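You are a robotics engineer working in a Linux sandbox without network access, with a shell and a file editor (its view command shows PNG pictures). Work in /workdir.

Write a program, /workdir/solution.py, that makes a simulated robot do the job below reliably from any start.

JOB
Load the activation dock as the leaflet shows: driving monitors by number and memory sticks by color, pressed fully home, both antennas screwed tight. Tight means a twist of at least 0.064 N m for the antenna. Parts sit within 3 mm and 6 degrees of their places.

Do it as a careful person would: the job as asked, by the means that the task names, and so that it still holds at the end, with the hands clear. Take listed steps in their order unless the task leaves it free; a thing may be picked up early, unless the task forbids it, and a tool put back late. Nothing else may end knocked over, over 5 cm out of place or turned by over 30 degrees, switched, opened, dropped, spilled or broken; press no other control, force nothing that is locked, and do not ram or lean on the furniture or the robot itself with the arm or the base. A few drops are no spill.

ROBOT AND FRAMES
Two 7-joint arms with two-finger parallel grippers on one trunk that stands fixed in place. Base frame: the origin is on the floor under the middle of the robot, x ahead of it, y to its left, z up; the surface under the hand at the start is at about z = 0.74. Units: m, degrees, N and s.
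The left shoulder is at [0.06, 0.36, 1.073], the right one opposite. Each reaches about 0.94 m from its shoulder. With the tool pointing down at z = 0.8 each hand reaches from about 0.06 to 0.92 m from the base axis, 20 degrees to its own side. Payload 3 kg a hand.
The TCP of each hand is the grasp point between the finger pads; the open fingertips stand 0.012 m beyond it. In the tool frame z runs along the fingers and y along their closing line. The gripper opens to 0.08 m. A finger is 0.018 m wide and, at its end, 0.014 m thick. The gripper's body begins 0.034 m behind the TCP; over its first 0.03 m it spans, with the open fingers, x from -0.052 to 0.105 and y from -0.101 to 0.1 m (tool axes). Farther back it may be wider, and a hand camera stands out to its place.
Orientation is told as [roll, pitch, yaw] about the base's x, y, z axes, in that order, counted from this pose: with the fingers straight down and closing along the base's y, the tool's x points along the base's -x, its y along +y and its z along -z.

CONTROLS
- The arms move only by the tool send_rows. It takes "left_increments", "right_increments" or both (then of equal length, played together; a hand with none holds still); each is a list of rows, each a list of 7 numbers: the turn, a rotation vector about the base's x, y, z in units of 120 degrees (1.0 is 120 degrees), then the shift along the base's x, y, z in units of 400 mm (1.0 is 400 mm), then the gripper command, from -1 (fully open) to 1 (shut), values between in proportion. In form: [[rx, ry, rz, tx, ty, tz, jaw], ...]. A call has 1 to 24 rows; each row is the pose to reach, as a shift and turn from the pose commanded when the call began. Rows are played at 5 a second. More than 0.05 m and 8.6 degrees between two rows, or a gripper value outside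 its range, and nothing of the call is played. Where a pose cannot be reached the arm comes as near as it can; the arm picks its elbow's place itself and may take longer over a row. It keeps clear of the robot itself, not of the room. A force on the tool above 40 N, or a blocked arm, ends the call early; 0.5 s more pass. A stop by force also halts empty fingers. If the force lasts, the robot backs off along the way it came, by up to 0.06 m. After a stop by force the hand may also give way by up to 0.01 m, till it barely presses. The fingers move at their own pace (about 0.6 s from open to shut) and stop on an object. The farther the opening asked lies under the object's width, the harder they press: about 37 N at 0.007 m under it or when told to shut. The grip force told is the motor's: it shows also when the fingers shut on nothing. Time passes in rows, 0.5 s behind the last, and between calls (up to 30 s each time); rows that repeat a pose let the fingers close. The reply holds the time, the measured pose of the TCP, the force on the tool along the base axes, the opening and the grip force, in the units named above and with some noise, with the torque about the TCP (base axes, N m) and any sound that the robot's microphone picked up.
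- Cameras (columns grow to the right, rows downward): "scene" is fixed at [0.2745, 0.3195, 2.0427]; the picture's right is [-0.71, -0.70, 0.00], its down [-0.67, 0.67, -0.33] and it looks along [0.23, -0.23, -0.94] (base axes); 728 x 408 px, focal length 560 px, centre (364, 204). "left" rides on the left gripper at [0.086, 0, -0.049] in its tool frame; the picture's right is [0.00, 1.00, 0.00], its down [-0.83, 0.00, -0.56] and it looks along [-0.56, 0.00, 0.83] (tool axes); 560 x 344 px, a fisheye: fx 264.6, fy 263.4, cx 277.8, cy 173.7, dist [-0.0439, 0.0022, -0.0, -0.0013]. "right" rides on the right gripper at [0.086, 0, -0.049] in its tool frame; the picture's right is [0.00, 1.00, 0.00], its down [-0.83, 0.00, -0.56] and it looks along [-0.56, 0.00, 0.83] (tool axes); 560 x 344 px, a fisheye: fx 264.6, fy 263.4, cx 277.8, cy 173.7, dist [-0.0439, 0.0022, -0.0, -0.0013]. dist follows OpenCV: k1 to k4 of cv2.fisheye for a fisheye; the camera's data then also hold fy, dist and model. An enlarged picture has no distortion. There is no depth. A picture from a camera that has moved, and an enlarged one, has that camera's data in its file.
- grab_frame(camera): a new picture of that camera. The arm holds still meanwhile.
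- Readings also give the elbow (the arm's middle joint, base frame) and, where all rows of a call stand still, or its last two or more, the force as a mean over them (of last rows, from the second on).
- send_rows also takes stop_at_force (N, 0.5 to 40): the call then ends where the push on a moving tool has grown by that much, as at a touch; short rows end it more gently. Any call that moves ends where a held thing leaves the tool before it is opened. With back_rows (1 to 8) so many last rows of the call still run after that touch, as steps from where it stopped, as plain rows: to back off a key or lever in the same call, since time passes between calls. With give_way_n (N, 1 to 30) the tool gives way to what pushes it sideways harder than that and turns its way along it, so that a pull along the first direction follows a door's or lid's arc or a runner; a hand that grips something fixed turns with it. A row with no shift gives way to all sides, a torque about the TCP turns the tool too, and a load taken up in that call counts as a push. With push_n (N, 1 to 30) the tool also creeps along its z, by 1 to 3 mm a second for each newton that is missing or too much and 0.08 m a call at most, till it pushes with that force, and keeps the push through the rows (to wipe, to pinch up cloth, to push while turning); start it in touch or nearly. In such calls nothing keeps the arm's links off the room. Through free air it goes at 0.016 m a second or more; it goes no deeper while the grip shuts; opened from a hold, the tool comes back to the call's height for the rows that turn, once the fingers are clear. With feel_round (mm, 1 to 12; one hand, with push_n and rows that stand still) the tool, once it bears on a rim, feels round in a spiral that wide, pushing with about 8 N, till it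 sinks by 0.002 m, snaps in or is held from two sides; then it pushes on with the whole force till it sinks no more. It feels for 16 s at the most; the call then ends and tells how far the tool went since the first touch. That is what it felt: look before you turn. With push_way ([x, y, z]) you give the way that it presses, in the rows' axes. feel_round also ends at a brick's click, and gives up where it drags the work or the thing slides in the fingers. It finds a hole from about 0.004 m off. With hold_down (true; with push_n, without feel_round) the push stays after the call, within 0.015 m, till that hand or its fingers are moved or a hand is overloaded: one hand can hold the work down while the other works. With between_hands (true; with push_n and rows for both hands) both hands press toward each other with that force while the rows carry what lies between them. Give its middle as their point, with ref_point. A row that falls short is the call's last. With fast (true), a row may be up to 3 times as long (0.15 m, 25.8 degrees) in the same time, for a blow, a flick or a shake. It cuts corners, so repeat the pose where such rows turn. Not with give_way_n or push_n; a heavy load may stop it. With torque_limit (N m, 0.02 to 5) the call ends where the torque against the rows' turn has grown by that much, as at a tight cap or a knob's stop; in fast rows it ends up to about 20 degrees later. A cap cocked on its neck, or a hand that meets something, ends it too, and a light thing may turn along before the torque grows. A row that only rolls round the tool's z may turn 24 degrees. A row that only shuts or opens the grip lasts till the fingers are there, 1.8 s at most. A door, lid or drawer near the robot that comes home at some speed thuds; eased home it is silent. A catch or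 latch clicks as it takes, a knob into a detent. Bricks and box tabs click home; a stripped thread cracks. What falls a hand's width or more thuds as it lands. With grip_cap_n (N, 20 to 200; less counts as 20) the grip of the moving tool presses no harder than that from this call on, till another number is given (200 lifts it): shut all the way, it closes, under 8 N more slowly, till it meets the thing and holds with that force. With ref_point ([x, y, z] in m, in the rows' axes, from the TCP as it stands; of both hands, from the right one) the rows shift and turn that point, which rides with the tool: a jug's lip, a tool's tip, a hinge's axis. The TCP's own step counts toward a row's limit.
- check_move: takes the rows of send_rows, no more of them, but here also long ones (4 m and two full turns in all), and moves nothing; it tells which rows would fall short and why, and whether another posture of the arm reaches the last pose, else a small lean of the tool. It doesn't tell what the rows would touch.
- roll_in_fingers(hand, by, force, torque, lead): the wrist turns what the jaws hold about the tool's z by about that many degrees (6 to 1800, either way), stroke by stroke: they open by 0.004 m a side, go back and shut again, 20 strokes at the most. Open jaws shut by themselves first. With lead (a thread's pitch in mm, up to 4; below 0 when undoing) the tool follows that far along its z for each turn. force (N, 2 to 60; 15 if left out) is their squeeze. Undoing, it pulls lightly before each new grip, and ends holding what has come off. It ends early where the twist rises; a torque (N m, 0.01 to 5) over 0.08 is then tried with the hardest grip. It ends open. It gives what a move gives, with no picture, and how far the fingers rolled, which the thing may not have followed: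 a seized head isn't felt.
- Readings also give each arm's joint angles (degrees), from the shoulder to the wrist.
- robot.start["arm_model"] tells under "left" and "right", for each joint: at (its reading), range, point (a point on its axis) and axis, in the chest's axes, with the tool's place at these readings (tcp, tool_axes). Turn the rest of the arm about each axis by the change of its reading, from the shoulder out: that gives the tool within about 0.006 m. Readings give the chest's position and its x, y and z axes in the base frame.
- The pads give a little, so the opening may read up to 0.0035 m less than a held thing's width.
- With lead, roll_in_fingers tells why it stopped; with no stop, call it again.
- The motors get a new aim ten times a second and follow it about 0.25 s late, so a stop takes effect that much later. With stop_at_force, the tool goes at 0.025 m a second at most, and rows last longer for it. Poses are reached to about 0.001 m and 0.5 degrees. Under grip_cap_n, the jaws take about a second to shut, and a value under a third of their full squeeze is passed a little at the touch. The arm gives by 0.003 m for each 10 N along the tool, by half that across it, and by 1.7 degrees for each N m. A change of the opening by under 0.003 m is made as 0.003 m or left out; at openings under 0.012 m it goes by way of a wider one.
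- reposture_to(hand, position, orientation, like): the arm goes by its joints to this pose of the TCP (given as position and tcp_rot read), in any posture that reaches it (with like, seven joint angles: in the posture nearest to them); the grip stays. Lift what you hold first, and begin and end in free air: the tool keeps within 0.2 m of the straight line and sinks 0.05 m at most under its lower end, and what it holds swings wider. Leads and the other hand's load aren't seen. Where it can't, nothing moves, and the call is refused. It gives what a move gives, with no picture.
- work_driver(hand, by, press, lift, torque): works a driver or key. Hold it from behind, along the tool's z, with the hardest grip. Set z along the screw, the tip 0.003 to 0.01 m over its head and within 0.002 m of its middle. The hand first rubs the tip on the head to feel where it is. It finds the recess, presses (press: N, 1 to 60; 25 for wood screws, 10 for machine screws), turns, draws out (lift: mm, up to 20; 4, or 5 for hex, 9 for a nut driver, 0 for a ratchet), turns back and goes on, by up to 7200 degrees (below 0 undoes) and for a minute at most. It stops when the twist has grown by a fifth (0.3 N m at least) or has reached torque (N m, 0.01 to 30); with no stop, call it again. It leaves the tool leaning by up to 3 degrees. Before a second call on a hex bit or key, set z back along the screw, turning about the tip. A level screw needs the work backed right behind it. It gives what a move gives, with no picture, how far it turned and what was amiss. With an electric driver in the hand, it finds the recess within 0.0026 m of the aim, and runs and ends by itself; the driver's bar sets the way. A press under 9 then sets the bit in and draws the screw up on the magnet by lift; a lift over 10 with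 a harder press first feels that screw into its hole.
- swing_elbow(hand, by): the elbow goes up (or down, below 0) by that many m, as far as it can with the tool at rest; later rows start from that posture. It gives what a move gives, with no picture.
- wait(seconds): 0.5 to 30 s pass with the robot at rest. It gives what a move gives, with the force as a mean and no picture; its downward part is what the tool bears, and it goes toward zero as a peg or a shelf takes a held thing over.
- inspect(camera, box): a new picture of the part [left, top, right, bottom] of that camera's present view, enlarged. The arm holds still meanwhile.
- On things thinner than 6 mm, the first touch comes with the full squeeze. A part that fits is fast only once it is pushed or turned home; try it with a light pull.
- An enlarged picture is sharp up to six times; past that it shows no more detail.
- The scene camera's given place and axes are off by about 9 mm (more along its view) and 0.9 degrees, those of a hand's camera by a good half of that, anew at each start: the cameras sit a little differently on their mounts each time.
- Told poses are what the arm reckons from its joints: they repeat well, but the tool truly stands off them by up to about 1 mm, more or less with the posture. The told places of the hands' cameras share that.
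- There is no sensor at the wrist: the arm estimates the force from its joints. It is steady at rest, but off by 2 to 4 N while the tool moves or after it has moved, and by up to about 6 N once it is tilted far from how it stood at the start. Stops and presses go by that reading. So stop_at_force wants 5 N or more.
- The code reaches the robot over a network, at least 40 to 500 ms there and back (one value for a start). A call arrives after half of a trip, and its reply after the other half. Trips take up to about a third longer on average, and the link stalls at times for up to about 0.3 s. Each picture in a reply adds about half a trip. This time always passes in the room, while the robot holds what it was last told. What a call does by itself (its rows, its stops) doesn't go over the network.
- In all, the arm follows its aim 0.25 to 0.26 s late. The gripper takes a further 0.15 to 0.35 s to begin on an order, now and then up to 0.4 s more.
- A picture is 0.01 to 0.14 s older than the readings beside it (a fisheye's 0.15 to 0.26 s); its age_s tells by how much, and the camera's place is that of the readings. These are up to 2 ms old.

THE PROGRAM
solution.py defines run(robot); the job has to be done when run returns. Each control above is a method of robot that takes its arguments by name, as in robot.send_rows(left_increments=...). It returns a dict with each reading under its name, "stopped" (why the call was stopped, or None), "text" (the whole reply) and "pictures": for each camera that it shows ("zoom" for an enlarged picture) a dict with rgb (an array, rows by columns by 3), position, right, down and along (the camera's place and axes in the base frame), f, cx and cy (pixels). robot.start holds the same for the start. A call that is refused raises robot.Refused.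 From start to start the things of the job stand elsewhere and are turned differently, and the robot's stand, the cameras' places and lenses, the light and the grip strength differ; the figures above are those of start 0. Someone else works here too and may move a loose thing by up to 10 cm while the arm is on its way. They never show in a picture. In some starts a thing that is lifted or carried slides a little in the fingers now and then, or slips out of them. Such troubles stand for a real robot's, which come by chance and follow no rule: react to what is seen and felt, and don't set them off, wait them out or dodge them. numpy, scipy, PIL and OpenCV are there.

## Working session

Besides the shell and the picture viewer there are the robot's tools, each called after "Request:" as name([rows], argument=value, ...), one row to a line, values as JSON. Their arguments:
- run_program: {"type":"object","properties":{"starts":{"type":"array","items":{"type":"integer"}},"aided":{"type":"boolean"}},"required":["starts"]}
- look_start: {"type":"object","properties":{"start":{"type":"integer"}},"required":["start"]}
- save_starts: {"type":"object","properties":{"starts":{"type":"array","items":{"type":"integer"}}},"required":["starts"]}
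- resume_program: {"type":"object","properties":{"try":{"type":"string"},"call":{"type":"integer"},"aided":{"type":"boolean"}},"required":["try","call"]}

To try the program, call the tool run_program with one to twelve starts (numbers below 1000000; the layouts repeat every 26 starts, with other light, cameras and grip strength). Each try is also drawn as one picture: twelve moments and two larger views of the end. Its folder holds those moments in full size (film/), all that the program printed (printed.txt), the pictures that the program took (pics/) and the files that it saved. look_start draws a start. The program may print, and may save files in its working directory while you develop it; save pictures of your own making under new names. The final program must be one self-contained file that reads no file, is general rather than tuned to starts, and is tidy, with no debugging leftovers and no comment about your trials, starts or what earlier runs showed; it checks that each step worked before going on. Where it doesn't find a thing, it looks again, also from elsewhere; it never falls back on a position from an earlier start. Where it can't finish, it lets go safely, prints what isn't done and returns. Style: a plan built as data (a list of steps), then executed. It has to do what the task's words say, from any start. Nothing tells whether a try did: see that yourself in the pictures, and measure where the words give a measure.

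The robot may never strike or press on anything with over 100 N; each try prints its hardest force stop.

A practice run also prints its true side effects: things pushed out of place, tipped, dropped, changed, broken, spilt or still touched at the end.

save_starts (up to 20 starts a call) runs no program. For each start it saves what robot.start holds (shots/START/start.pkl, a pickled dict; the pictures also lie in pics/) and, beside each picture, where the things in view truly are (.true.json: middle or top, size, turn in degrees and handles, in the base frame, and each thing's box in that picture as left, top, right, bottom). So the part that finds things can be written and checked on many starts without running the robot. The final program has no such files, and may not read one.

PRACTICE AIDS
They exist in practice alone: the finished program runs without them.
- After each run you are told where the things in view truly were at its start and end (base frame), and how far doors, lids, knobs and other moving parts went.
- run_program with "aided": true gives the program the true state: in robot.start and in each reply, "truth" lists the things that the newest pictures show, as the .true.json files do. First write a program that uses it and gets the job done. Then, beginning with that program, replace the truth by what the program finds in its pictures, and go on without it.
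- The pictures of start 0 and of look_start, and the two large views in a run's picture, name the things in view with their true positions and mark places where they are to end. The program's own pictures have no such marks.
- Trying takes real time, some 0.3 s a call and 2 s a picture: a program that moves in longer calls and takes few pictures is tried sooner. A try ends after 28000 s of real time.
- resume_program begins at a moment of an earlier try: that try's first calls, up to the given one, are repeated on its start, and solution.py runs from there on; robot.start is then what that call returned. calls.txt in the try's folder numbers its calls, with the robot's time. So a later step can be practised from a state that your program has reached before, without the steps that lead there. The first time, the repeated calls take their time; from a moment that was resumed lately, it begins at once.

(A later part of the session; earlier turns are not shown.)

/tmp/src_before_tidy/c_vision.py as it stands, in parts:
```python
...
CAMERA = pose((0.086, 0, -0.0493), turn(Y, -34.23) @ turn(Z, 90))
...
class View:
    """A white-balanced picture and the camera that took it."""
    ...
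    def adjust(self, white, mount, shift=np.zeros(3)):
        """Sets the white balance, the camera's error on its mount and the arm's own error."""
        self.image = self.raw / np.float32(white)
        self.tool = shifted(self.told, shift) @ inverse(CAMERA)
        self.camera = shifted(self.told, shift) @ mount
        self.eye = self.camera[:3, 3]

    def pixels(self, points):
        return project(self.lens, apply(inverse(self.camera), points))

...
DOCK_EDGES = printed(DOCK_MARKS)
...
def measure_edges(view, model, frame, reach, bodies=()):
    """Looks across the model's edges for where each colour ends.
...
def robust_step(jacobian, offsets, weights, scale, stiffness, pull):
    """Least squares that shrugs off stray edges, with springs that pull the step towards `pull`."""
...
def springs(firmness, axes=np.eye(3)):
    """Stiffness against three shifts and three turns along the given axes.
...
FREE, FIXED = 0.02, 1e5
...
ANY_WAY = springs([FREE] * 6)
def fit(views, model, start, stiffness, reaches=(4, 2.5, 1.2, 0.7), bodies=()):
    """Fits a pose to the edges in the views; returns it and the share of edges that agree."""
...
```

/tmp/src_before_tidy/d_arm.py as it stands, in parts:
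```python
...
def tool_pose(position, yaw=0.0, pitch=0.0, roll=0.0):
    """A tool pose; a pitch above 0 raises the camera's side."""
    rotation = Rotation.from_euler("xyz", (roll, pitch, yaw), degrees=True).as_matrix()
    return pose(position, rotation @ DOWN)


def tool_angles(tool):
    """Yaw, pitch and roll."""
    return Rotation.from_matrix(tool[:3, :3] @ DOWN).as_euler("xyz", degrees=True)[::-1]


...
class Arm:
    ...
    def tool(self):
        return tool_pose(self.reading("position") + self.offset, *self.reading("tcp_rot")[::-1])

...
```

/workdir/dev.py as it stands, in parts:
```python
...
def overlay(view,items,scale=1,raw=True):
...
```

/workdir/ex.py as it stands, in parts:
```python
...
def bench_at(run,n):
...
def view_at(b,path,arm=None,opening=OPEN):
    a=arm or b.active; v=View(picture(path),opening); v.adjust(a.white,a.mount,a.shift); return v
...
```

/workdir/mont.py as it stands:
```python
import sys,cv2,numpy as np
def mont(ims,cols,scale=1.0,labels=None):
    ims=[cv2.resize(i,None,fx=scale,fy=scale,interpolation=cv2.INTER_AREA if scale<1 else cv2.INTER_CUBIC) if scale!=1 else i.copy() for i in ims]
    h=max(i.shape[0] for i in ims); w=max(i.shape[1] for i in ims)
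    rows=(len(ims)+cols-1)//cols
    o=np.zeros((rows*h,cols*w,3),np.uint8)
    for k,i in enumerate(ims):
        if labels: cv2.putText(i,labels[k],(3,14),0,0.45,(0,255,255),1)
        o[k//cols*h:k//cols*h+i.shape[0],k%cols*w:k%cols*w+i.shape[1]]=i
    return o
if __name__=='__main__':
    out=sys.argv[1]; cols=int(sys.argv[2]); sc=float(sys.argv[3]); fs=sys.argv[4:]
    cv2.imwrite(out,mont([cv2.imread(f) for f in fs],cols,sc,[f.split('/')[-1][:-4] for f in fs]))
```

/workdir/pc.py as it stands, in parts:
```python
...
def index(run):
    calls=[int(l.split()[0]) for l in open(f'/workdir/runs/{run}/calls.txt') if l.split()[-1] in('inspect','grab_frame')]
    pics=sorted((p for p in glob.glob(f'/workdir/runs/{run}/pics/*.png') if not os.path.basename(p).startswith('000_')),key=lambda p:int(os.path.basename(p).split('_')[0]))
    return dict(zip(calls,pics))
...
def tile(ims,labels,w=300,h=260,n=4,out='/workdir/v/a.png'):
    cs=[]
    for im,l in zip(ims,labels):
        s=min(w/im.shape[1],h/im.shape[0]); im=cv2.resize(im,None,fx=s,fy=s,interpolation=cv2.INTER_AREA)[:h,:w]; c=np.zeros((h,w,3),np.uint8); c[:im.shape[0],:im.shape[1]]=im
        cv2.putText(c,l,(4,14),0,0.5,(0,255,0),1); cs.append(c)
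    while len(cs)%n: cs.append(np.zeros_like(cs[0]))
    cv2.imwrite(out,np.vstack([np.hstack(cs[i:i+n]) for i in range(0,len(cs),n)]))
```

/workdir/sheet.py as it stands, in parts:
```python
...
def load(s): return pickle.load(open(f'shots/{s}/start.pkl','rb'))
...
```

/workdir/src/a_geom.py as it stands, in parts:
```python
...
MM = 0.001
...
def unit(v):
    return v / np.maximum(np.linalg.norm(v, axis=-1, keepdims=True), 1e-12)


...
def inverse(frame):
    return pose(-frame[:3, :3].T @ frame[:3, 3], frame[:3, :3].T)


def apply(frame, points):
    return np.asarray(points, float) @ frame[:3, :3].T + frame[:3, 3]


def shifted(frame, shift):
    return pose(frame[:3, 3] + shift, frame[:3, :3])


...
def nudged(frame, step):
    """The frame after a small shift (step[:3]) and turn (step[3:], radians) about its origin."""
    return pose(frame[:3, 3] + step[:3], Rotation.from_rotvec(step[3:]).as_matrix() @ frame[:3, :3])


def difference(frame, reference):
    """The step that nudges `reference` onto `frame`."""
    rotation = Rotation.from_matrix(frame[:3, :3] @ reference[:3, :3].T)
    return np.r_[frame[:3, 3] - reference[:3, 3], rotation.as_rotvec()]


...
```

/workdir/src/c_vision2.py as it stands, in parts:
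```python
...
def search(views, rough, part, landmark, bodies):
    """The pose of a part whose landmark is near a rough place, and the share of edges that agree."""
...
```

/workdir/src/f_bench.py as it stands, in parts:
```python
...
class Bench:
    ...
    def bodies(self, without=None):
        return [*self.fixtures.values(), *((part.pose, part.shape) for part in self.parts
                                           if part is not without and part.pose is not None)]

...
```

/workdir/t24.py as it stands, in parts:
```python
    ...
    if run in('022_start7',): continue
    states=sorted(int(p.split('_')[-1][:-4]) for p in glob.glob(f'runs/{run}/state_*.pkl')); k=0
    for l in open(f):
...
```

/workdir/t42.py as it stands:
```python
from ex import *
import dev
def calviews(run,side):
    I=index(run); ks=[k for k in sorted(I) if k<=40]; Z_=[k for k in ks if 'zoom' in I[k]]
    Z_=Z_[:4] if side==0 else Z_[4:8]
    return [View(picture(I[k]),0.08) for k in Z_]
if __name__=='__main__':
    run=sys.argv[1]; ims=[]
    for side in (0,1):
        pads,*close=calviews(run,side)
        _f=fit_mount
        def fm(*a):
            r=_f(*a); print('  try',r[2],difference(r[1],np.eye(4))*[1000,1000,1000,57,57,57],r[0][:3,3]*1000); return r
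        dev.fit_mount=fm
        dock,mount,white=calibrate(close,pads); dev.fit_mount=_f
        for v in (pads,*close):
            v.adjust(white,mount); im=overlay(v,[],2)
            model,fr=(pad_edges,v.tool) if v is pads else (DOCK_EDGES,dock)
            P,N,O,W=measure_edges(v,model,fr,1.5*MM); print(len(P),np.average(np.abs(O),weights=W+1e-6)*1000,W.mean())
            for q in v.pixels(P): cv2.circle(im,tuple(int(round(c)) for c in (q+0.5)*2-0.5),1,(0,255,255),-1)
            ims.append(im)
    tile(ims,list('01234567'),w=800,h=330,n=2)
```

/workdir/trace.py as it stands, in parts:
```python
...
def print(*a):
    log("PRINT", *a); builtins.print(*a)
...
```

```bash
cd /workdir; cat pc.py dev.py; ls runs/029_start117/pics | wc -l; ls runs/029_start117/pics | head -40; cat t43.py; ls runs/029_start117 | head -30
```

```text
import glob,re,cv2,os,json,numpy as np
def index(run):
    calls=[int(l.split()[0]) for l in open(f'/workdir/runs/{run}/calls.txt') if l.split()[-1] in('inspect','grab_frame')]
    pics=sorted((p for p in glob.glob(f'/workdir/runs/{run}/pics/*.png') if not os.path.basename(p).startswith('000_')),key=lambda p:int(os.path.basename(p).split('_')[0]))
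    return dict(zip(calls,pics))
def picture(p,start=None):
    d=json.load(open(p[:-3]+'json')); d['rgb']=cv2.imread(p)[:,:,::-1].copy(); return d
def tile(ims,labels,w=300,h=260,n=4,out='/workdir/v/a.png'):
    cs=[]
    for im,l in zip(ims,labels):
        s=min(w/im.shape[1],h/im.shape[0]); im=cv2.resize(im,None,fx=s,fy=s,interpolation=cv2.INTER_AREA)[:h,:w]; c=np.zeros((h,w,3),np.uint8); c[:im.shape[0],:im.shape[1]]=im
        cv2.putText(c,l,(4,14),0,0.5,(0,255,0),1); cs.append(c)
    while len(cs)%n: cs.append(np.zeros_like(cs[0]))
    cv2.imwrite(out,np.vstack([np.hstack(cs[i:i+n]) for i in range(0,len(cs),n)]))
import glob,pickle,sys,time,os
for f in sorted(glob.glob('/workdir/src/*.py')): exec(open(f).read())
from mont import mont
np.set_printoptions(suppress=True,linewidth=200,precision=2)
def overlay(view,items,scale=1,raw=True):
    im=np.ascontiguousarray(np.clip(view.image*190,0,255).astype(np.uint8)[:,:,::-1])
    if scale!=1: im=cv2.resize(im,None,fx=scale,fy=scale,interpolation=cv2.INTER_CUBIC)
    for frame,pieces in items:
        for p in pieces:
            pts,_=p.outline(apply(inverse(frame),view.eye),0.7*MM)
            for q in view.pixels(apply(frame,pts)):
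                if abs(q).max()<5000: cv2.circle(im,tuple(int(round(c)) for c in (q+0.5)*scale-0.5),0,(0,255,255) if p.colour!='black' else (255,255,0),-1)
    return im
610
000_left.json
000_left.png
000_right.json
000_right.png
000_scene.json
000_scene.png
004_scene.json
004_scene.png
007_left.json
007_left.png
010_left.json
010_left.png
011_zoom.json
011_zoom.png
012_zoom.json
012_zoom.png
014_left.json
014_left.png
015_zoom.json
015_zoom.png
018_left.json
018_left.png
019_zoom.json
019_zoom.png
021_left.json
021_left.png
024_left.json
024_left.png
029_right.json
029_right.png
031_right.json
031_right.png
032_zoom.json
032_zoom.png
033_zoom.json
033_zoom.png
036_right.json
036_right.png
037_zoom.json
037_zoom.png
from t42 import *
def fit2(dock_views,pad_view,dock,mount,white,zs,fs,tilts=1e4,padw=10):
    st=np.zeros((13,13)); st[:6,:6]=springs([FREE,FREE,zs,tilts,tilts,FREE]); st[6:12,6:12]=ANY_WAY; st[12,12]=fs*0.1**2; k=1.0
    f0=[v.lens['f'] for v in (pad_view,*dock_views)]
    for reach in np.array([4,2.5,1.5,1.2,1.2])*MM:
        rows=[]
        for v,f in zip((pad_view,*dock_views),f0):
            v.lens={**v.lens,'f':f*k}; v.lens.pop('fy',None); v.adjust(white,mount); on=v is not pad_view
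            P,N,O,W=measure_edges(v,DOCK_EDGES,dock,reach) if on else measure_edges(v,pad_edges,v.tool,reach/2)
            ax=v.camera[:3,:3]; loc=(P-v.eye)@ax
            rows.append(np.c_[on*np.c_[N,np.cross(P-dock[:3,3],N)],-N@ax,-np.cross(P-v.eye,N)@ax,((N@ax)[:,:2]*loc[:,:2]).sum(1),O,W*(1 if on else padw)])
        S=np.vstack(rows); level=flat_pose(*dock[:2,3],TABLE+DOCK_HEIGHT,heading(dock[:3,0]))
        step=robust_step(S[:,:13],S[:,13],S[:,14],0.35*reach,st,np.r_[difference(level,dock),np.zeros(6),1-k])
        dock,mount,k=nudged(dock,step[:6]),mount@nudged(np.eye(4),step[6:12]),k*(1+step[12])
    for v,f in zip((pad_view,*dock_views),f0): v.lens={**v.lens,'f':f}
    res=[np.average(np.abs(r[:,:13]@step-r[:,13]),weights=r[:,14]+1e-6)*1000 for r in rows]
    return f"dock {dock[:3,3]*1000} tilt{angle_between(dock[:3,2],Z):.2f} mount {difference(mount,np.eye(4))*[1000,1000,1000,57,57,57]} k={k:.4f} res {np.array(res)}"
if __name__=='__main__':
  for run in sys.argv[1:]:
    for side in (0,1):
        pads,*close=calviews(run,side); dock,mount,white=calibrate(close,pads); print(run,side,pads.lens['f'],[v.tool[:3,3].round(3) for v in close])
        for zs,fs in ((100,1e9),(FREE,1e9),(100,FREE),(FREE,FREE)): print('  ',zs,fs,fit2(close,pads,dock,mount,white,zs,fs))
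calls.txt
film
film.png
grip_1172.pkl
grip_1204.pkl
grip_1266.pkl
grip_285.pkl
grip_317.pkl
grip_361.pkl
grip_435.pkl
grip_476.pkl
grip_508.pkl
grip_630.pkl
grip_662.pkl
grip_710.pkl
grip_760.pkl
grip_830.pkl
grip_874.pkl
grip_926.pkl
pics
printed.txt
solution.py
state_1003.pkl
state_1022.pkl
state_1068.pkl
state_1083.pkl
state_1101.pkl
state_1119.pkl
state_112.pkl
state_1134.pkl
```

```bash
cd /workdir; cat > t44.py <<'EOF'
from t43 import *
run=sys.argv[1]; side=int(sys.argv[2]); I=index(run)
states=sorted(int(re.search(r'state_(\d+)',f)[1]) for f in glob.glob(f'runs/{run}/state_*.pkl'))
b0=bench_at(run,states[0]); arm=b0.arms[side]; print('mount',difference(arm.mount,np.eye(4))*[1000,1000,1000,57,57,57],arm.shift*1000)
calls={int(l.split()[0]):l for l in open(f'runs/{run}/calls.txt')}
keep=[]
for k in sorted(I):
    if 'zoom' not in I[k]: continue
    d=json.load(open(I[k][:-3]+'json'))
    n=min(states,key=lambda s:abs(s-k)); b=bench_at(run,n)
    # which arm: from trace not known -> use the one whose white/pos fits: by nearest state's active
    if k<40: s=0 if k<25 else 1
    elif abs(n+1-k)<=4 and k<=n+1: s=b.arms.index(b.active)
    else: continue
    if s!=side: continue
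    v=view_at(b,I[k],b.arms[side]); bodies=b.bodies()[1:] if k>40 else []
    P,N,O,W=measure_edges(v,DOCK_EDGES,b.dock,3*MM,bodies)
    if W.sum()<60: continue
    fr,a=fit([v],DOCK_EDGES,b.dock,springs([FREE,FREE,FREE,1e4,1e4,FREE]),(4,3,2,1.2,0.8),bodies)
    c=np.average(P,axis=0,weights=W); e=apply(fr@inverse(b.dock),c)-c
    print(k,'n',int(W.sum()),'a%.2f'%a,'tool',v.tool[:3,3],tool_angles(v.tool).round(),'dist%.3f'%np.linalg.norm(v.eye-c),'err',e*1000,'along%.1f'%(1000*e@unit(c-v.eye)))
    keep.append((v,bodies))
EOF
python t44.py 029_start117 1; python t44.py 029_start117 0 | head -20; python t43.py 029_start117
```

```text
mount [-3.33  4.67  5.23 -0.49 -0.05  0.06] [ 1.99 -2.    0.03]
27 n 593 a0.77 tool [ 0.55 -0.12  0.92] [ 0.  0. -0.] dist0.277 err [-0.75 -0.53  0.78] along-1.2
28 n 701 a0.69 tool [ 0.55 -0.12  0.92] [ 0.  0. -0.] dist0.281 err [-0.61 -0.44  0.58] along-0.9
31 n 701 a0.88 tool [ 0.59 -0.05  0.97] [90.  5. -0.] dist0.284 err [-0.04  0.24 -0.15] along0.2
34 n 698 a0.96 tool [ 0.62 -0.03  0.96] [-180.   32.    1.] dist0.266 err [ 0.12 -0.    0.29] along-0.3
330 n 277 a0.73 tool [ 0.67 -0.08  0.84] [ 80. -12.   0.] dist0.204 err [ 0.43 -2.83  0.51] along-2.7
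334 n 169 a0.56 tool [ 0.67 -0.08  0.84] [160. -12.   0.] dist0.189 err [ 2.22 -1.13 -0.08] along-2.1
352 n 403 a0.73 tool [ 0.67 -0.08  0.84] [120. -12.   0.] dist0.207 err [ 1.66 -2.24  0.35] along-2.6
354 n 169 a0.87 tool [ 0.66 -0.08  0.84] [ 40. -12.  -0.] dist0.138 err [-0.57 -0.74 -2.3 ] along1.1
372 n 275 a0.75 tool [ 0.67 -0.08  0.84] [ 80. -12.   0.] dist0.205 err [ 0.27 -2.95  0.23] along-2.7
374 n 176 a0.56 tool [ 0.67 -0.08  0.84] [160. -12.   0.] dist0.188 err [ 1.98 -1.02  0.3 ] along-2.0
394 n 402 a0.73 tool [ 0.67 -0.08  0.84] [120. -12.   0.] dist0.208 err [ 1.66 -2.18  0.51] along-2.6
396 n 167 a0.87 tool [ 0.66 -0.08  0.84] [ 40. -12.   0.] dist0.137 err [-0.67 -0.85 -2.45] along1.1
455 n 207 a0.83 tool [0.61 0.07 0.84] [ 0.  0. -0.] dist0.164 err [-2.22  0.12  0.02] along-1.5
457 n 107 a0.92 tool [0.6  0.06 0.84] [100. -12.  -0.] dist0.124 err [ 0.   -1.06 -2.82] along1.7
522 n 157 a0.66 tool [ 0.6  -0.08  0.84] [ 80. -12.  -0.] dist0.182 err [-0.1  -2.42 -0.19] along-1.9
568 n 87 a0.70 tool [ 0.6  -0.07  0.84] [120.   0.   0.] dist0.124 err [ 0.47 -1.51 -2.07] along1.3
570 n 127 a0.76 tool [ 0.61 -0.07  0.84] [20. -0.  0.] dist0.147 err [-1.81 -0.4  -0.45] along-0.8
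612 n 125 a0.78 tool [ 0.6  -0.07  0.85] [80.  0. -0.] dist0.168 err [-0.38 -1.87 -0.32] along-1.0
614 n 113 a0.78 tool [ 0.6  -0.08  0.85] [-20.   0.   0.] dist0.155 err [-1.45  0.28 -0.98] along-0.1
616 n 83 a0.66 tool [ 0.59 -0.11  0.84] [-100.   28.   -0.] dist0.148 err [ 0.75  1.49 -0.8 ] along0.6
619 n 104 a0.74 tool [ 0.6  -0.08  0.85] [120. -12.   0.] dist0.130 err [ 0.3  -0.92 -2.29] along1.3
648 n 135 a0.64 tool [ 0.6  -0.08  0.84] [ 80. -12.  -0.] dist0.185 err [-0.26 -2.23 -0.22] along-1.7
652 n 108 a0.74 tool [ 0.6  -0.08  0.85] [120. -12.  -0.] dist0.129 err [ 0.34 -1.1  -2.01] along0.9
654 n 221 a0.73 tool [ 0.61 -0.07  0.85] [40.  0. -0.] dist0.182 err [-1.42 -1.01  0.12] along-1.3
703 n 158 a0.66 tool [ 0.6  -0.08  0.84] [ 80. -12.  -0.] dist0.182 err [-0.28 -2.35 -0.33] along-1.8
726 n 155 a0.65 tool [ 0.6  -0.08  0.84] [ 80. -12.  -0.] dist0.182 err [-0.33 -2.56 -0.27] along-2.0
747 n 92 a0.63 tool [ 0.6  -0.08  0.84] [120. -12.  -0.] dist0.122 err [ 0.37 -1.27 -2.21] along1.1
749 n 222 a0.71 tool [ 0.61 -0.07  0.84] [40. -0.  0.] dist0.179 err [-1.76 -1.04  0.13] along-1.5
776 n 136 a0.92 tool [ 0.61 -0.08  0.84] [-40.  -0.   0.] dist0.143 err [-1.4   0.81 -0.97] along-0.1
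778 n 159 a0.74 tool [ 0.61 -0.07  0.84] [60.  0. -0.] dist0.156 err [-0.77 -1.61 -0.59] along-0.7
818 n 88 a0.69 tool [ 0.6  -0.07  0.84] [120.   0.  -0.] dist0.125 err [ 0.72 -1.55 -1.84] along1.0
820 n 124 a0.76 tool [ 0.61 -0.07  0.84] [20. -0. -0.] dist0.146 err [-1.99 -0.42 -0.42] along-0.9
841 n 111 a0.77 tool [ 0.61 -0.08  0.84] [-0. -0. -0.] dist0.147 err [-1.95 -0.05 -0.24] along-1.0
845 n 160 a0.70 tool [ 0.6  -0.08  0.84] [100. -12.  -0.] dist0.179 err [-0.03 -2.11 -0.85] along-1.3
914 n 92 a0.94 tool [0.6  0.12 0.85] [  0. -12.   0.] dist0.198 err [-2.49  0.68  0.21] along-2.3
1282 n 68 a0.49 tool [ 0.68 -0.14  0.87] [ 80. -12.   0.] dist0.236 err [-0.52 -0.56 -1.48] along0.4
1329 n 67 a0.85 tool [ 0.67 -0.14  0.87] [ 40. -12.  -0.] dist0.172 err [-0.38 -0.96 -1.23] along0.2
1331 n 110 a0.52 tool [ 0.68 -0.14  0.87] [120. -12.  -0.] dist0.268 err [ 1.19 -2.12  1.17] along-2.7
1350 n 65 a0.74 tool [ 0.66 -0.13  0.87] [160.  15.   0.] dist0.189 err [ 1.78 -1.18  0.37] along-1.5
1391 n 71 a0.91 tool [ 0.69 -0.11  0.86] [60. 15.  0.] dist0.176 err [-0.43 -1.24 -1.37] along0.8
1416 n 66 a0.72 tool [ 0.68 -0.14  0.87] [ 61. -12.   0.] dist0.190 err [ 0.05 -0.28 -1.9 ] along1.0
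mount [ 1.38 -0.68 -1.88 -0.03  0.17  0.17] [ 0.    0.   -0.17]
9 n 638 a0.97 tool [0.54 0.1  0.92] [-0.  0. -1.] dist0.287 err [-0.26  0.17  0.25] along-0.4
10 n 687 a0.96 tool [0.54 0.1  0.92] [-0.  0. -1.] dist0.289 err [-0.27  0.16  0.32] along-0.4
13 n 704 a0.99 tool [0.58 0.03 0.97] [-90.   5.   0.] dist0.288 err [-0.16  0.23  0.68] along-0.7
16 n 704 a0.99 tool [0.61 0.01 0.95] [180.  32.   0.] dist0.271 err [ 0.07 -0.04  0.53] along-0.5
298 n 358 a0.97 tool [ 0.65 -0.04  0.83] [-119.   28.    0.] dist0.150 err [-0.29 -0.13  0.54] along-0.4
300 n 183 a0.93 tool [ 0.66 -0.01  0.84] [  0. -12.  -0.] dist0.131 err [0.07 0.21 0.56] along-0.4
405 n 69 a1.00 tool [ 0.67 -0.07  0.84] [-80. -13.  -0.] dist0.148 err [ 0.13 -0.04  0.9 ] along-0.6
407 n 152 a0.72 tool [ 0.66 -0.08  0.84] [-160.    0.    0.] dist0.173 err [-0.31 -0.05  0.67] along-0.2
490 n 157 a0.78 tool [ 0.58 -0.04  0.83] [-120.   28.   -0.] dist0.152 err [-0.38 -0.03  0.55] along-0.5
492 n 194 a0.99 tool [ 0.6  -0.01  0.85] [  0. -12.  -0.] dist0.168 err [-0.11  0.25  0.49] along-0.4
683 n 69 a0.82 tool [ 0.6  -0.09  0.84] [-80.   0.  -0.] dist0.146 err [-0.06  0.04  0.95] along-0.8
685 n 87 a0.97 tool [ 0.6  -0.08  0.85] [  0. -12.  -0.] dist0.148 err [0.02 0.29 0.57] along-0.4
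1190 n 68 a0.94 tool [ 0.61 -0.13  0.85] [ 0. -0. -0.] dist0.163 err [0.08 0.4  0.49] along-0.2
1217 n 145 a0.91 tool [0.7  0.15 0.86] [60. 28.  0.] dist0.173 err [-0.19 -0.11  0.71] along-0.7
1219 n 111 a0.65 tool [0.68 0.13 0.87] [-80. -12.   0.] dist0.222 err [ 0.09 -0.33  0.7 ] along-0.1
1243 n 157 a0.75 tool [0.68 0.12 0.87] [-160.  -12.    0.] dist0.198 err [-0.43 -0.34  0.49] along0.1
1245 n 144 a0.93 tool [0.67 0.12 0.87] [-40. -12.  -0.] dist0.183 err [ 0.15 -0.37  0.69] along-0.2
029_start117 0 367.3 [array([0.54, 0.1 , 0.92]), array([0.58, 0.03, 0.97]), array([0.61, 0.01, 0.95])]
   100 1000000000.0 dock [634.02  -5.88 774.17] tilt0.02 mount [ 1.38 -0.68 -1.88 -0.03  0.17  0.17] k=1.0000 res [0.06 0.11 0.14 0.12]
   0.02 1000000000.0 dock [633.82  -5.82 774.87] tilt0.02 mount [ 1.4  -0.91 -1.97 -0.13  0.15  0.15] k=1.0000 res [0.03 0.1  0.1  0.09]
   100 0.02 dock [634.    -5.89 774.08] tilt0.02 mount [ 1.41 -0.76 -2.23 -0.05  0.16  0.18] k=1.0027 res [0.04 0.11 0.13 0.1 ]
   0.02 0.02 dock [633.75  -5.79 775.23] tilt0.02 mount [ 1.38 -0.95 -1.75 -0.16  0.15  0.13] k=0.9980 res [0.03 0.1  0.1  0.08]
029_start117 1 367.3 [array([ 0.54, -0.12,  0.92]), array([ 0.59, -0.05,  0.97]), array([ 0.62, -0.03,  0.96])]
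   100 1000000000.0 dock [632.03  -3.88 773.97] tilt0.01 mount [-3.33  4.67  5.23 -0.49 -0.05  0.06] k=1.0000 res [0.08 0.36 0.25 0.15]
   0.02 1000000000.0 dock [632.08  -3.85 773.74] tilt0.01 mount [-3.34  4.72  5.23 -0.46 -0.05  0.05] k=1.0000 res [0.07 0.36 0.24 0.15]
   100 0.02 dock [632.03  -3.88 773.99] tilt0.01 mount [-3.33  4.68  5.29 -0.49 -0.05  0.06] k=0.9994 res [0.08 0.36 0.25 0.15]
   0.02 0.02 dock [632.11  -3.84 773.53] tilt0.01 mount [-3.34  4.75  5.14 -0.45 -0.06  0.04] k=1.0009 res [0.07 0.35 0.24 0.16]
```

```bash
cd /workdir; cat >> t44.py <<'EOF'
pads,*close=calviews(run,side)
mount=arm.mount; dock=shifted(b0.dock,-arm.shift)
for reach in np.array([4,3,2.5,1.5,1.2,1.2])*MM:
    rows=[]
    for v,bodies in keep:
        v.adjust(arm.white,mount); P,N,O,W=measure_edges(v,DOCK_EDGES,dock,reach,bodies); ax=v.camera[:3,:3]
        rows.append(np.c_[N,np.cross(P-dock[:3,3],N),-N@ax,-np.cross(P-v.eye,N)@ax,O,W])
    S=np.vstack(rows); st=np.zeros((12,12)); st[:6,:6]=springs([FREE,FREE,FREE,1e4,1e4,FREE]); st[6:,6:]=ANY_WAY
    step=robust_step(S[:,:12],S[:,12],S[:,13],0.35*reach,st,np.zeros(12)); dock,mount=nudged(dock,step[:6]),mount@nudged(np.eye(4),step[6:])
print('all views',dock[:3,3]*1000,difference(mount,np.eye(4))*[1000,1000,1000,57,57,57],np.array([np.average(np.abs(r[:,:12]@step-r[:,12]),weights=r[:,13]+1e-6)*1000 for r in rows]))
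ims=[]
for m in (arm.mount,mount):
    pads.adjust(arm.white,m); im=overlay(pads,[],3); P,N,O,W=measure_edges(pads,pad_edges,pads.tool,0.6*MM); print(W.round(1))
    for q in pads.pixels(P): cv2.circle(im,tuple(int(round(c)) for c in (q+0.5)*3-0.5),1,(0,255,255),-1)
    ims.append(im)
tile(ims,['found','all'],w=1500,h=480,n=1)
EOF
python t44.py 029_start117 1 | tail -8
```

```text
1391 n 71 a0.91 tool [ 0.69 -0.11  0.86] [60. 15.  0.] dist0.176 err [-0.43 -1.24 -1.37] along0.8
1416 n 66 a0.72 tool [ 0.68 -0.14  0.87] [ 61. -12.   0.] dist0.190 err [ 0.05 -0.28 -1.9 ] along1.0
all views [632.08  -4.06 773.98] [-3.78  9.15  4.51  0.46  0.04  0.  ] [0.13 0.14 0.1  0.14 0.17 0.14 0.13 0.09 0.08 0.32 0.1  0.16 0.15 0.08 0.08 0.08 0.1  0.06 0.08 0.12 0.08 0.11 0.07 0.08 0.13 0.17 0.1  0.19 0.13 0.15 0.09 0.05 0.15 0.17 0.17 0.25 0.11 0.12 0.15
 0.09 0.16]
[1. 1. 1. 1. 1. 1. 1. 1. 1. 1. 1. 1. 1. 1. 1. 1. 1. 1. 1. 1. 1. 1. 1. 1. 1. 1. 1. 1. 1. 1. 1. 1. 1. 1. 1. 1. 1. 1. 1. 1. 1. 1. 1. 1. 1. 1. 1. 1. 1. 1. 1. 1. 1. 1. 1. 1. 1. 1. 1. 1. 1. 1. 1. 1. 1. 1.
 1. 1. 1. 1. 1. 1. 1. 1. 1. 1. 1. 1. 1. 1. 1. 1. 1. 1. 1. 1. 1. 1. 1. 1. 1. 1. 1. 1. 1. 1.]
[0.  0.  0.  0.  0.  0.  0.  0.  0.  0.  0.  0.  0.  1.  0.  0.  0.  0.  0.  0.  0.  0.  0.  0.  1.  0.  0.  0.  0.  0.  0.  0.  0.  0.  0.  0.  0.  0.  0.  0.  0.  0.  0.  0.  0.  0.  0.  0.  0.
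 0.  0.  0.  0.1 0.1 0.1 0.1 0.1 0.1 0.1 0.1 0.  0.  0.  0.  0.  0.  0.  0.  0.  0.  0.  0.  1.  0.9 0.  0.  0.  0.  0.  0.2 0.1 0.1 0.  0.1 0.1 0.  0.  0.  0.  0.  0.  0.  0.  0.  0.  0. ]
```

View /workdir/v/a.png

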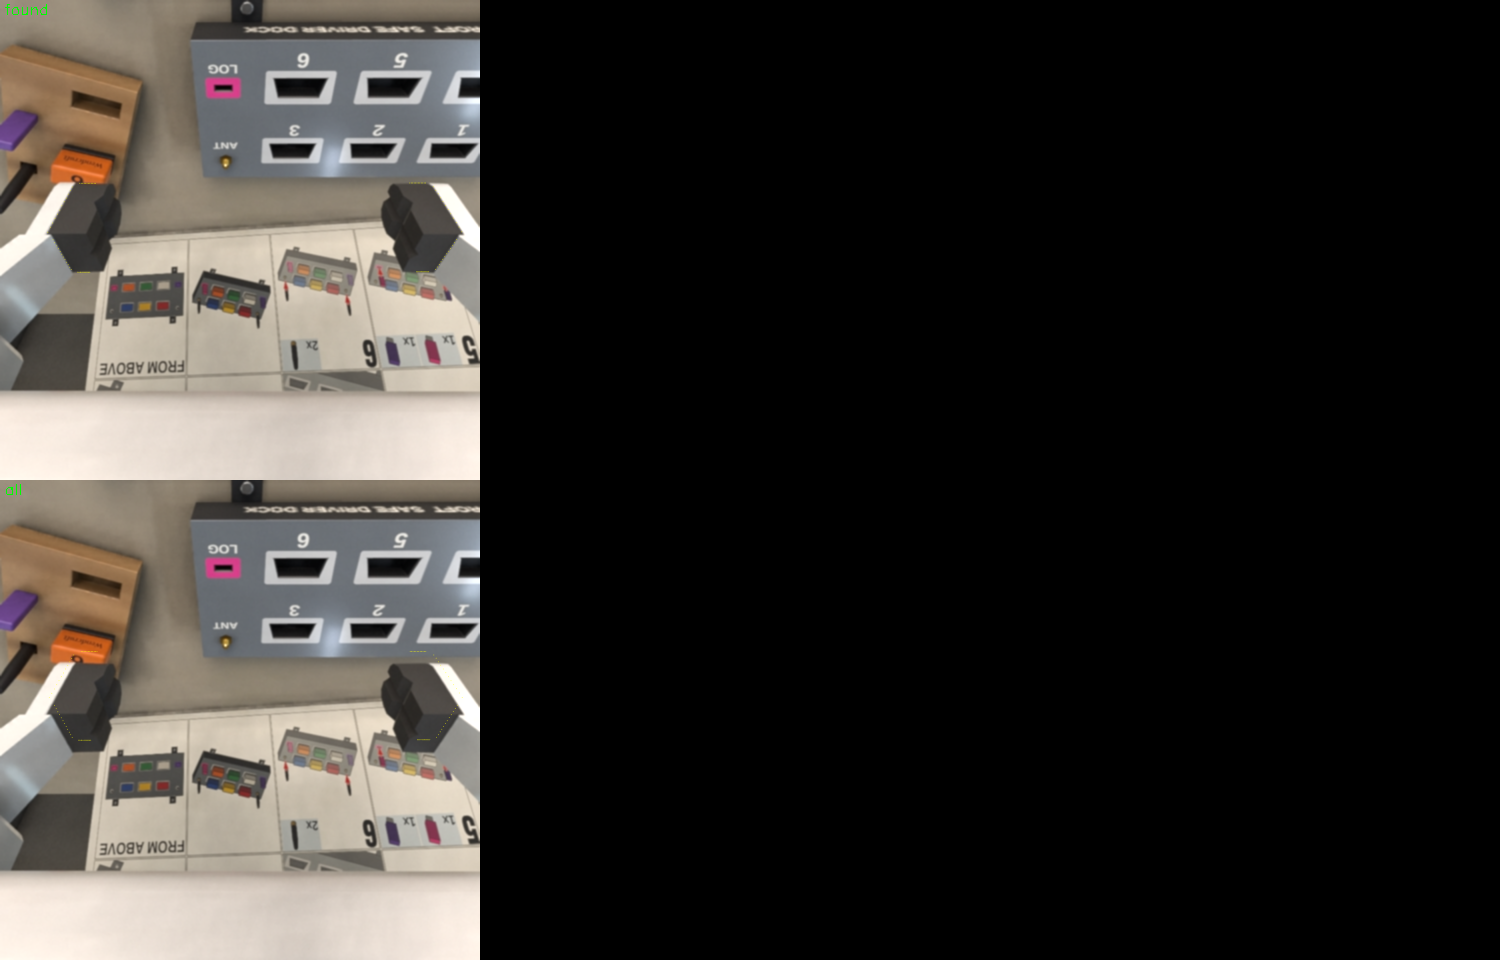

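```bash
cd /workdir; cat > t45.py <<'EOF'
from ex import *
for run in ('029_start117','029_start116'):
    for n in sorted(int(re.search(r'state_(\d+)',f)[1]) for f in glob.glob(f'runs/{run}/state_*.pkl'))[:14:3]:
        st=pickle.load(open(f'runs/{run}/state_{n}.pkl','rb'))
        print(run,n,[ (np.array(a['offsets'])*1000).round(1)[-4:].tolist() for a in st['arms']])
for f in sorted(glob.glob('shots/*/start.pkl'),key=lambda f:int(f.split('/')[1])):
    s=pickle.load(open(f,'rb')); out=[]
    for side in ('left','right'):
        tool=tool_pose(s[side+'_position'],*s[side+'_tcp_rot'][::-1]); v=View(s['pictures'][side])
        out.append(difference(inverse(tool)@v.told,CAMERA)*[1000,1000,1000,57,57,57])
    print(f.split('/')[1],*out,s['pictures']['right']['f'])
EOF
python t45.py | head -60; cat runs/029_start117/pics/000_right.json;  cat runs/029_start117/pics/032_zoom.json
```

```text
029_start117 41 [[[0.3, -0.8, -0.0], [0.3, -0.7, 0.1], [0.4, -0.9, 0.0], [0.4, -0.6, 0.1]], [[3.7, -0.0, -0.3], [-0.3, -2.9, -1.5], [0.1, -3.0, -1.5], [-2.1, 1.8, -1.5]]]
029_start117 125 [[[0.3, -0.5, -0.0], [0.5, -0.3, 0.1], [0.5, -0.6, 0.1], [0.2, -0.9, -0.0]], [[3.0, -0.6, -0.2], [-1.0, -2.8, -1.3], [0.2, -2.3, -2.0], [-2.9, 0.4, -1.8]]]
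029_start117 160 [[[0.2, -0.9, -0.0], [0.1, -0.6, -0.1], [0.3, -0.4, 0.1], [0.3, -0.7, -0.0]], [[-1.3, -1.8, -1.7], [0.6, -2.5, -2.3], [0.5, -3.1, -0.6], [-1.7, 0.9, -2.5]]]
029_start117 196 [[[0.4, -0.7, 0.3], [0.4, -0.6, 0.3], [0.4, -0.4, 0.1], [-0.1, -0.3, -0.3]], [[-1.7, 0.9, -2.5], [0.8, -2.2, -2.0], [0.3, -1.7, -2.5], [-3.1, 0.1, -1.1]]]
029_start117 229 [[[0.4, -0.6, -0.2], [0.1, -0.4, -0.2], [0.4, -0.2, -0.0], [0.3, -0.1, 0.3]], [[0.7, -2.4, -2.1], [1.1, -2.7, -1.1], [-2.0, 1.7, -1.8], [0.7, -2.1, -1.9]]]
029_start116 42 [[[-0.0, 0.6, -0.2], [-0.0, 0.6, -0.2], [0.3, 0.5, 0.3], [0.0, 0.6, -0.1]], [[0.7, -0.3, -0.0], [0.0, -0.8, -0.3], [0.3, -1.1, 0.1], [-0.6, -0.3, -0.5]]]
029_start116 103 [[[0.5, 0.8, 0.2], [0.1, 0.5, 0.0], [-0.0, 0.6, 0.3], [-0.2, 0.3, -0.3]], [[-0.6, -0.3, -0.5], [-0.4, -0.4, -0.2], [-0.1, -0.5, -0.3], [0.2, -0.1, -0.2]]]
029_start116 162 [[[0.4, 0.3, 0.2], [0.4, 0.3, 0.1], [0.5, 0.5, -0.1], [0.1, 0.7, -0.2]], [[-0.6, -0.3, -0.5], [-0.4, -0.4, -0.2], [-0.1, -0.5, -0.3], [0.2, -0.1, -0.2]]]
029_start116 224 [[[0.1, 0.7, 0.3], [0.1, 0.7, 0.3], [0.1, 0.6, 0.1], [-0.2, 0.3, -0.3]], [[0.2, -0.1, -0.2], [-0.1, -0.4, -0.2], [0.2, -0.3, -0.3], [-0.3, -0.5, -0.5]]]
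029_start116 267 [[[-0.1, 0.2, 0.0], [0.3, 0.9, -0.0], [0.2, 0.7, 0.3], [0.1, 0.5, -0.2]], [[0.2, -0.1, -0.2], [-0.1, -0.4, -0.2], [0.2, -0.3, -0.3], [-0.3, -0.5, -0.5]]]
0 [ 0.5   0.4  -0.   -0.    0.04 -0.06] [-0.09 -0.5  -0.15 -0.05  0.04 -0.01] 264.6
1 [ 0.89  0.4  -0.15 -0.05 -0.04  0.01] [-0.4  -0.1   0.1  -0.01 -0.05  0.02] 264.6
2 [ 0.6  -0.3   0.1  -0.02  0.01 -0.01] [-0.01 -0.15 -0.25 -0.01 -0.   -0.09] 264.6
3 [ 0.3   0.5   0.1   0.06 -0.01 -0.06] [-0.2  -0.36  0.1   0.07 -0.02 -0.12] 264.6
4 [ 0.5  -0.3   0.1   0.08  0.03 -0.04] [-0.59  0.2  -0.35  0.07  0.02  0.  ] 264.6
5 [-0.4   0.4  -0.3  -0.01 -0.03  0.05] [ 0.2   0.   -0.2  -0.   -0.06  0.06] 264.6
6 [ 0.51  0.2  -0.05  0.04  0.06 -0.06] [-0.7  -0.05 -0.1   0.04  0.04 -0.  ] 264.6
7 [-0.6   0.3  -0.3  -0.1  -0.04  0.07] [ 0.61 -0.4   0.05 -0.08 -0.06  0.01] 264.6
8 [ 0.49 -0.55 -0.15  0.01  0.01 -0.  ] [-0.3   0.5  -0.1  -0.01  0.03  0.  ] 264.6
9 [-0.5   0.45 -0.2  -0.04 -0.   -0.02] [ 0.3  -0.3  -0.3  -0.02 -0.04  0.01] 264.6
10 [-0.   -0.5   0.3   0.06 -0.01 -0.02] [-0.1   0.4   0.    0.04  0.01 -0.02] 264.6
11 [-0.7  -0.1  -0.2  -0.05 -0.02  0.01] [ 0.4   0.05  0.   -0.09 -0.01  0.05] 264.6
12 [ 0.8   0.1   0.1  -0.06 -0.08 -0.07] [-0.6  -0.2  -0.2  -0.01 -0.03 -0.11] 264.6
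13 [ 0.3  -0.6   0.2  -0.02 -0.04 -0.06] [-0.21  0.2  -0.05 -0.05 -0.03 -0.05] 264.6
14 [ 0.4   0.6  -0.    0.07 -0.07 -0.02] [-0.4  -0.3  -0.3   0.05 -0.   -0.04] 264.6
15 [-0.88  0.5   1.25 -0.1  -0.    0.03] [-0.1   0.    0.2  -0.03 -0.06  0.06] 264.6
16 [ 0.4   0.6  -0.1  -0.08  0.01 -0.01] [-0.2  -0.3  -0.   -0.07  0.    0.02] 264.6
17 [ 0.2   0.55  0.2  -0.07  0.11  0.06] [-0.01 -0.2  -0.25 -0.07  0.15 -0.  ] 264.6
18 [ 0.8  -0.4  -0.2  -0.01 -0.01  0.03] [-0.5   0.   -0.1   0.01  0.04 -0.05] 264.6
19 [ 0.5   0.44 -0.1   0.05 -0.01 -0.04] [-0.31 -0.2  -0.05 -0.02  0.04 -0.08] 264.6
20 [ 0.49 -0.6  -0.05 -0.04 -0.    0.07] [-0.41  0.44 -0.05 -0.    0.03 -0.01] 264.6
21 [ 0.49  0.49  0.05  0.06  0.04 -0.07] [-0.4  -0.5  -0.1   0.02  0.05 -0.08] 264.6
22 [0.41 0.2  0.05 0.05 0.04 0.1 ] [-0.5  -0.24  0.    0.01  0.07  0.03] 264.6
23 [ 0.7   0.5   0.3  -0.05  0.06 -0.02] [-0.1  -0.55  0.1  -0.06  0.02 -0.07] 264.6
24 [-0.    0.6   0.7  -0.02  0.01  0.06] [ 0.09  0.   -0.05  0.02 -0.05  0.05] 264.6
25 [ 0.3  -0.8  -0.1  -0.05 -0.02 -0.05] [-0.2   0.2  -0.4  -0.05  0.02 -0.05] 264.6
{"position": [0.3859, -0.2908, 1.0625], "right": [-0.0032, 1.0, -0.0022], "down": [0.8271, 0.0039, 0.562], "along": [0.562, -0.0, -0.8271], "f": 264.6, "cx": 277.8, "cy": 173.7, "fy": 263.4, "dist": [-0.0439, 0.0022, -0.0, -0.0013], "model": "fisheye", "age_s": 0.209}{"position": [0.458, -0.116, 0.9734], "right": [-0.0008, 1.0, -0.0003], "down": [0.8268, 0.0009, 0.5625], "along": [0.5625, 0.0002, -0.8268], "f": 367.3, "cx": 279.4, "cy": 106.3, "age_s": 0.205}
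```

Request:
save_starts(starts=[117,100,78,9001,9002,9003,9004,9005,9006,9007,9008,9009,9010,9011,9012,9013,9014,9015,9016,9017])

```text
shots/117: start.pkl, pics/000_scene.true.json, pics/000_right.true.json, pics/000_left.true.json
shots/100: start.pkl, pics/000_scene.true.json, pics/000_right.true.json, pics/000_left.true.json
shots/78: start.pkl, pics/000_scene.true.json, pics/000_right.true.json, pics/000_left.true.json
shots/9001: start.pkl, pics/000_scene.true.json, pics/000_right.true.json, pics/000_left.true.json
shots/9002: start.pkl, pics/000_scene.true.json, pics/000_right.true.json, pics/000_left.true.json
shots/9003: start.pkl, pics/000_scene.true.json, pics/000_right.true.json, pics/000_left.true.json
shots/9004: start.pkl, pics/000_scene.true.json, pics/000_right.true.json, pics/000_left.true.json
shots/9005: start.pkl, pics/000_scene.true.json, pics/000_right.true.json, pics/000_left.true.json
shots/9006: start.pkl, pics/000_scene.true.json, pics/000_right.true.json, pics/000_left.true.json
shots/9007: start.pkl, pics/000_scene.true.json, pics/000_right.true.json, pics/000_left.true.json
shots/9008: start.pkl, pics/000_scene.true.json, pics/000_right.true.json, pics/000_left.true.json
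shots/9009: start.pkl, pics/000_scene.true.json, pics/000_right.true.json, pics/000_left.true.json
shots/9010: start.pkl, pics/000_scene.true.json, pics/000_right.true.json, pics/000_left.true.json
shots/9011: start.pkl, pics/000_scene.true.json, pics/000_right.true.json, pics/000_left.true.json
shots/9012: start.pkl, pics/000_scene.true.json, pics/000_right.true.json, pics/000_left.true.json
shots/9013: start.pkl, pics/000_scene.true.json, pics/000_right.true.json, pics/000_left.true.json
shots/9014: start.pkl, pics/000_scene.true.json, pics/000_right.true.json, pics/000_left.true.json
shots/9015: start.pkl, pics/000_scene.true.json, pics/000_right.true.json, pics/000_left.true.json
shots/9016: start.pkl, pics/000_scene.true.json, pics/000_right.true.json, pics/000_left.true.json
shots/9017: start.pkl, pics/000_scene.true.json, pics/000_right.true.json, pics/000_left.true.json
```

Request:
save_starts(starts=[9018,9019,9020,9021,9022,9023,9024,9025,9026,9027,9028,9029,9030,9031,9032,9033,9034,9035,9036,9037])

```text
shots/9018: start.pkl, pics/000_scene.true.json, pics/000_right.true.json, pics/000_left.true.json
shots/9019: start.pkl, pics/000_scene.true.json, pics/000_right.true.json, pics/000_left.true.json
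shots/9020: start.pkl, pics/000_scene.true.json, pics/000_right.true.json, pics/000_left.true.json
shots/9021: start.pkl, pics/000_scene.true.json, pics/000_right.true.json, pics/000_left.true.json
shots/9022: start.pkl, pics/000_scene.true.json, pics/000_right.true.json, pics/000_left.true.json
shots/9023: start.pkl, pics/000_scene.true.json, pics/000_right.true.json, pics/000_left.true.json
shots/9024: start.pkl, pics/000_scene.true.json, pics/000_right.true.json, pics/000_left.true.json
shots/9025: start.pkl, pics/000_scene.true.json, pics/000_right.true.json, pics/000_left.true.json
shots/9026: start.pkl, pics/000_scene.true.json, pics/000_right.true.json, pics/000_left.true.json
shots/9027: start.pkl, pics/000_scene.true.json, pics/000_right.true.json, pics/000_left.true.json
shots/9028: start.pkl, pics/000_scene.true.json, pics/000_right.true.json, pics/000_left.true.json
shots/9029: start.pkl, pics/000_scene.true.json, pics/000_right.true.json, pics/000_left.true.json
shots/9030: start.pkl, pics/000_scene.true.json, pics/000_right.true.json, pics/000_left.true.json
shots/9031: start.pkl, pics/000_scene.true.json, pics/000_right.true.json, pics/000_left.true.json
shots/9032: start.pkl, pics/000_scene.true.json, pics/000_right.true.json, pics/000_left.true.json
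shots/9033: start.pkl, pics/000_scene.true.json, pics/000_right.true.json, pics/000_left.true.json
shots/9034: start.pkl, pics/000_scene.true.json, pics/000_right.true.json, pics/000_left.true.json
shots/9035: start.pkl, pics/000_scene.true.json, pics/000_right.true.json, pics/000_left.true.json
shots/9036: start.pkl, pics/000_scene.true.json, pics/000_right.true.json, pics/000_left.true.json
shots/9037: start.pkl, pics/000_scene.true.json, pics/000_right.true.json, pics/000_left.true.json
```

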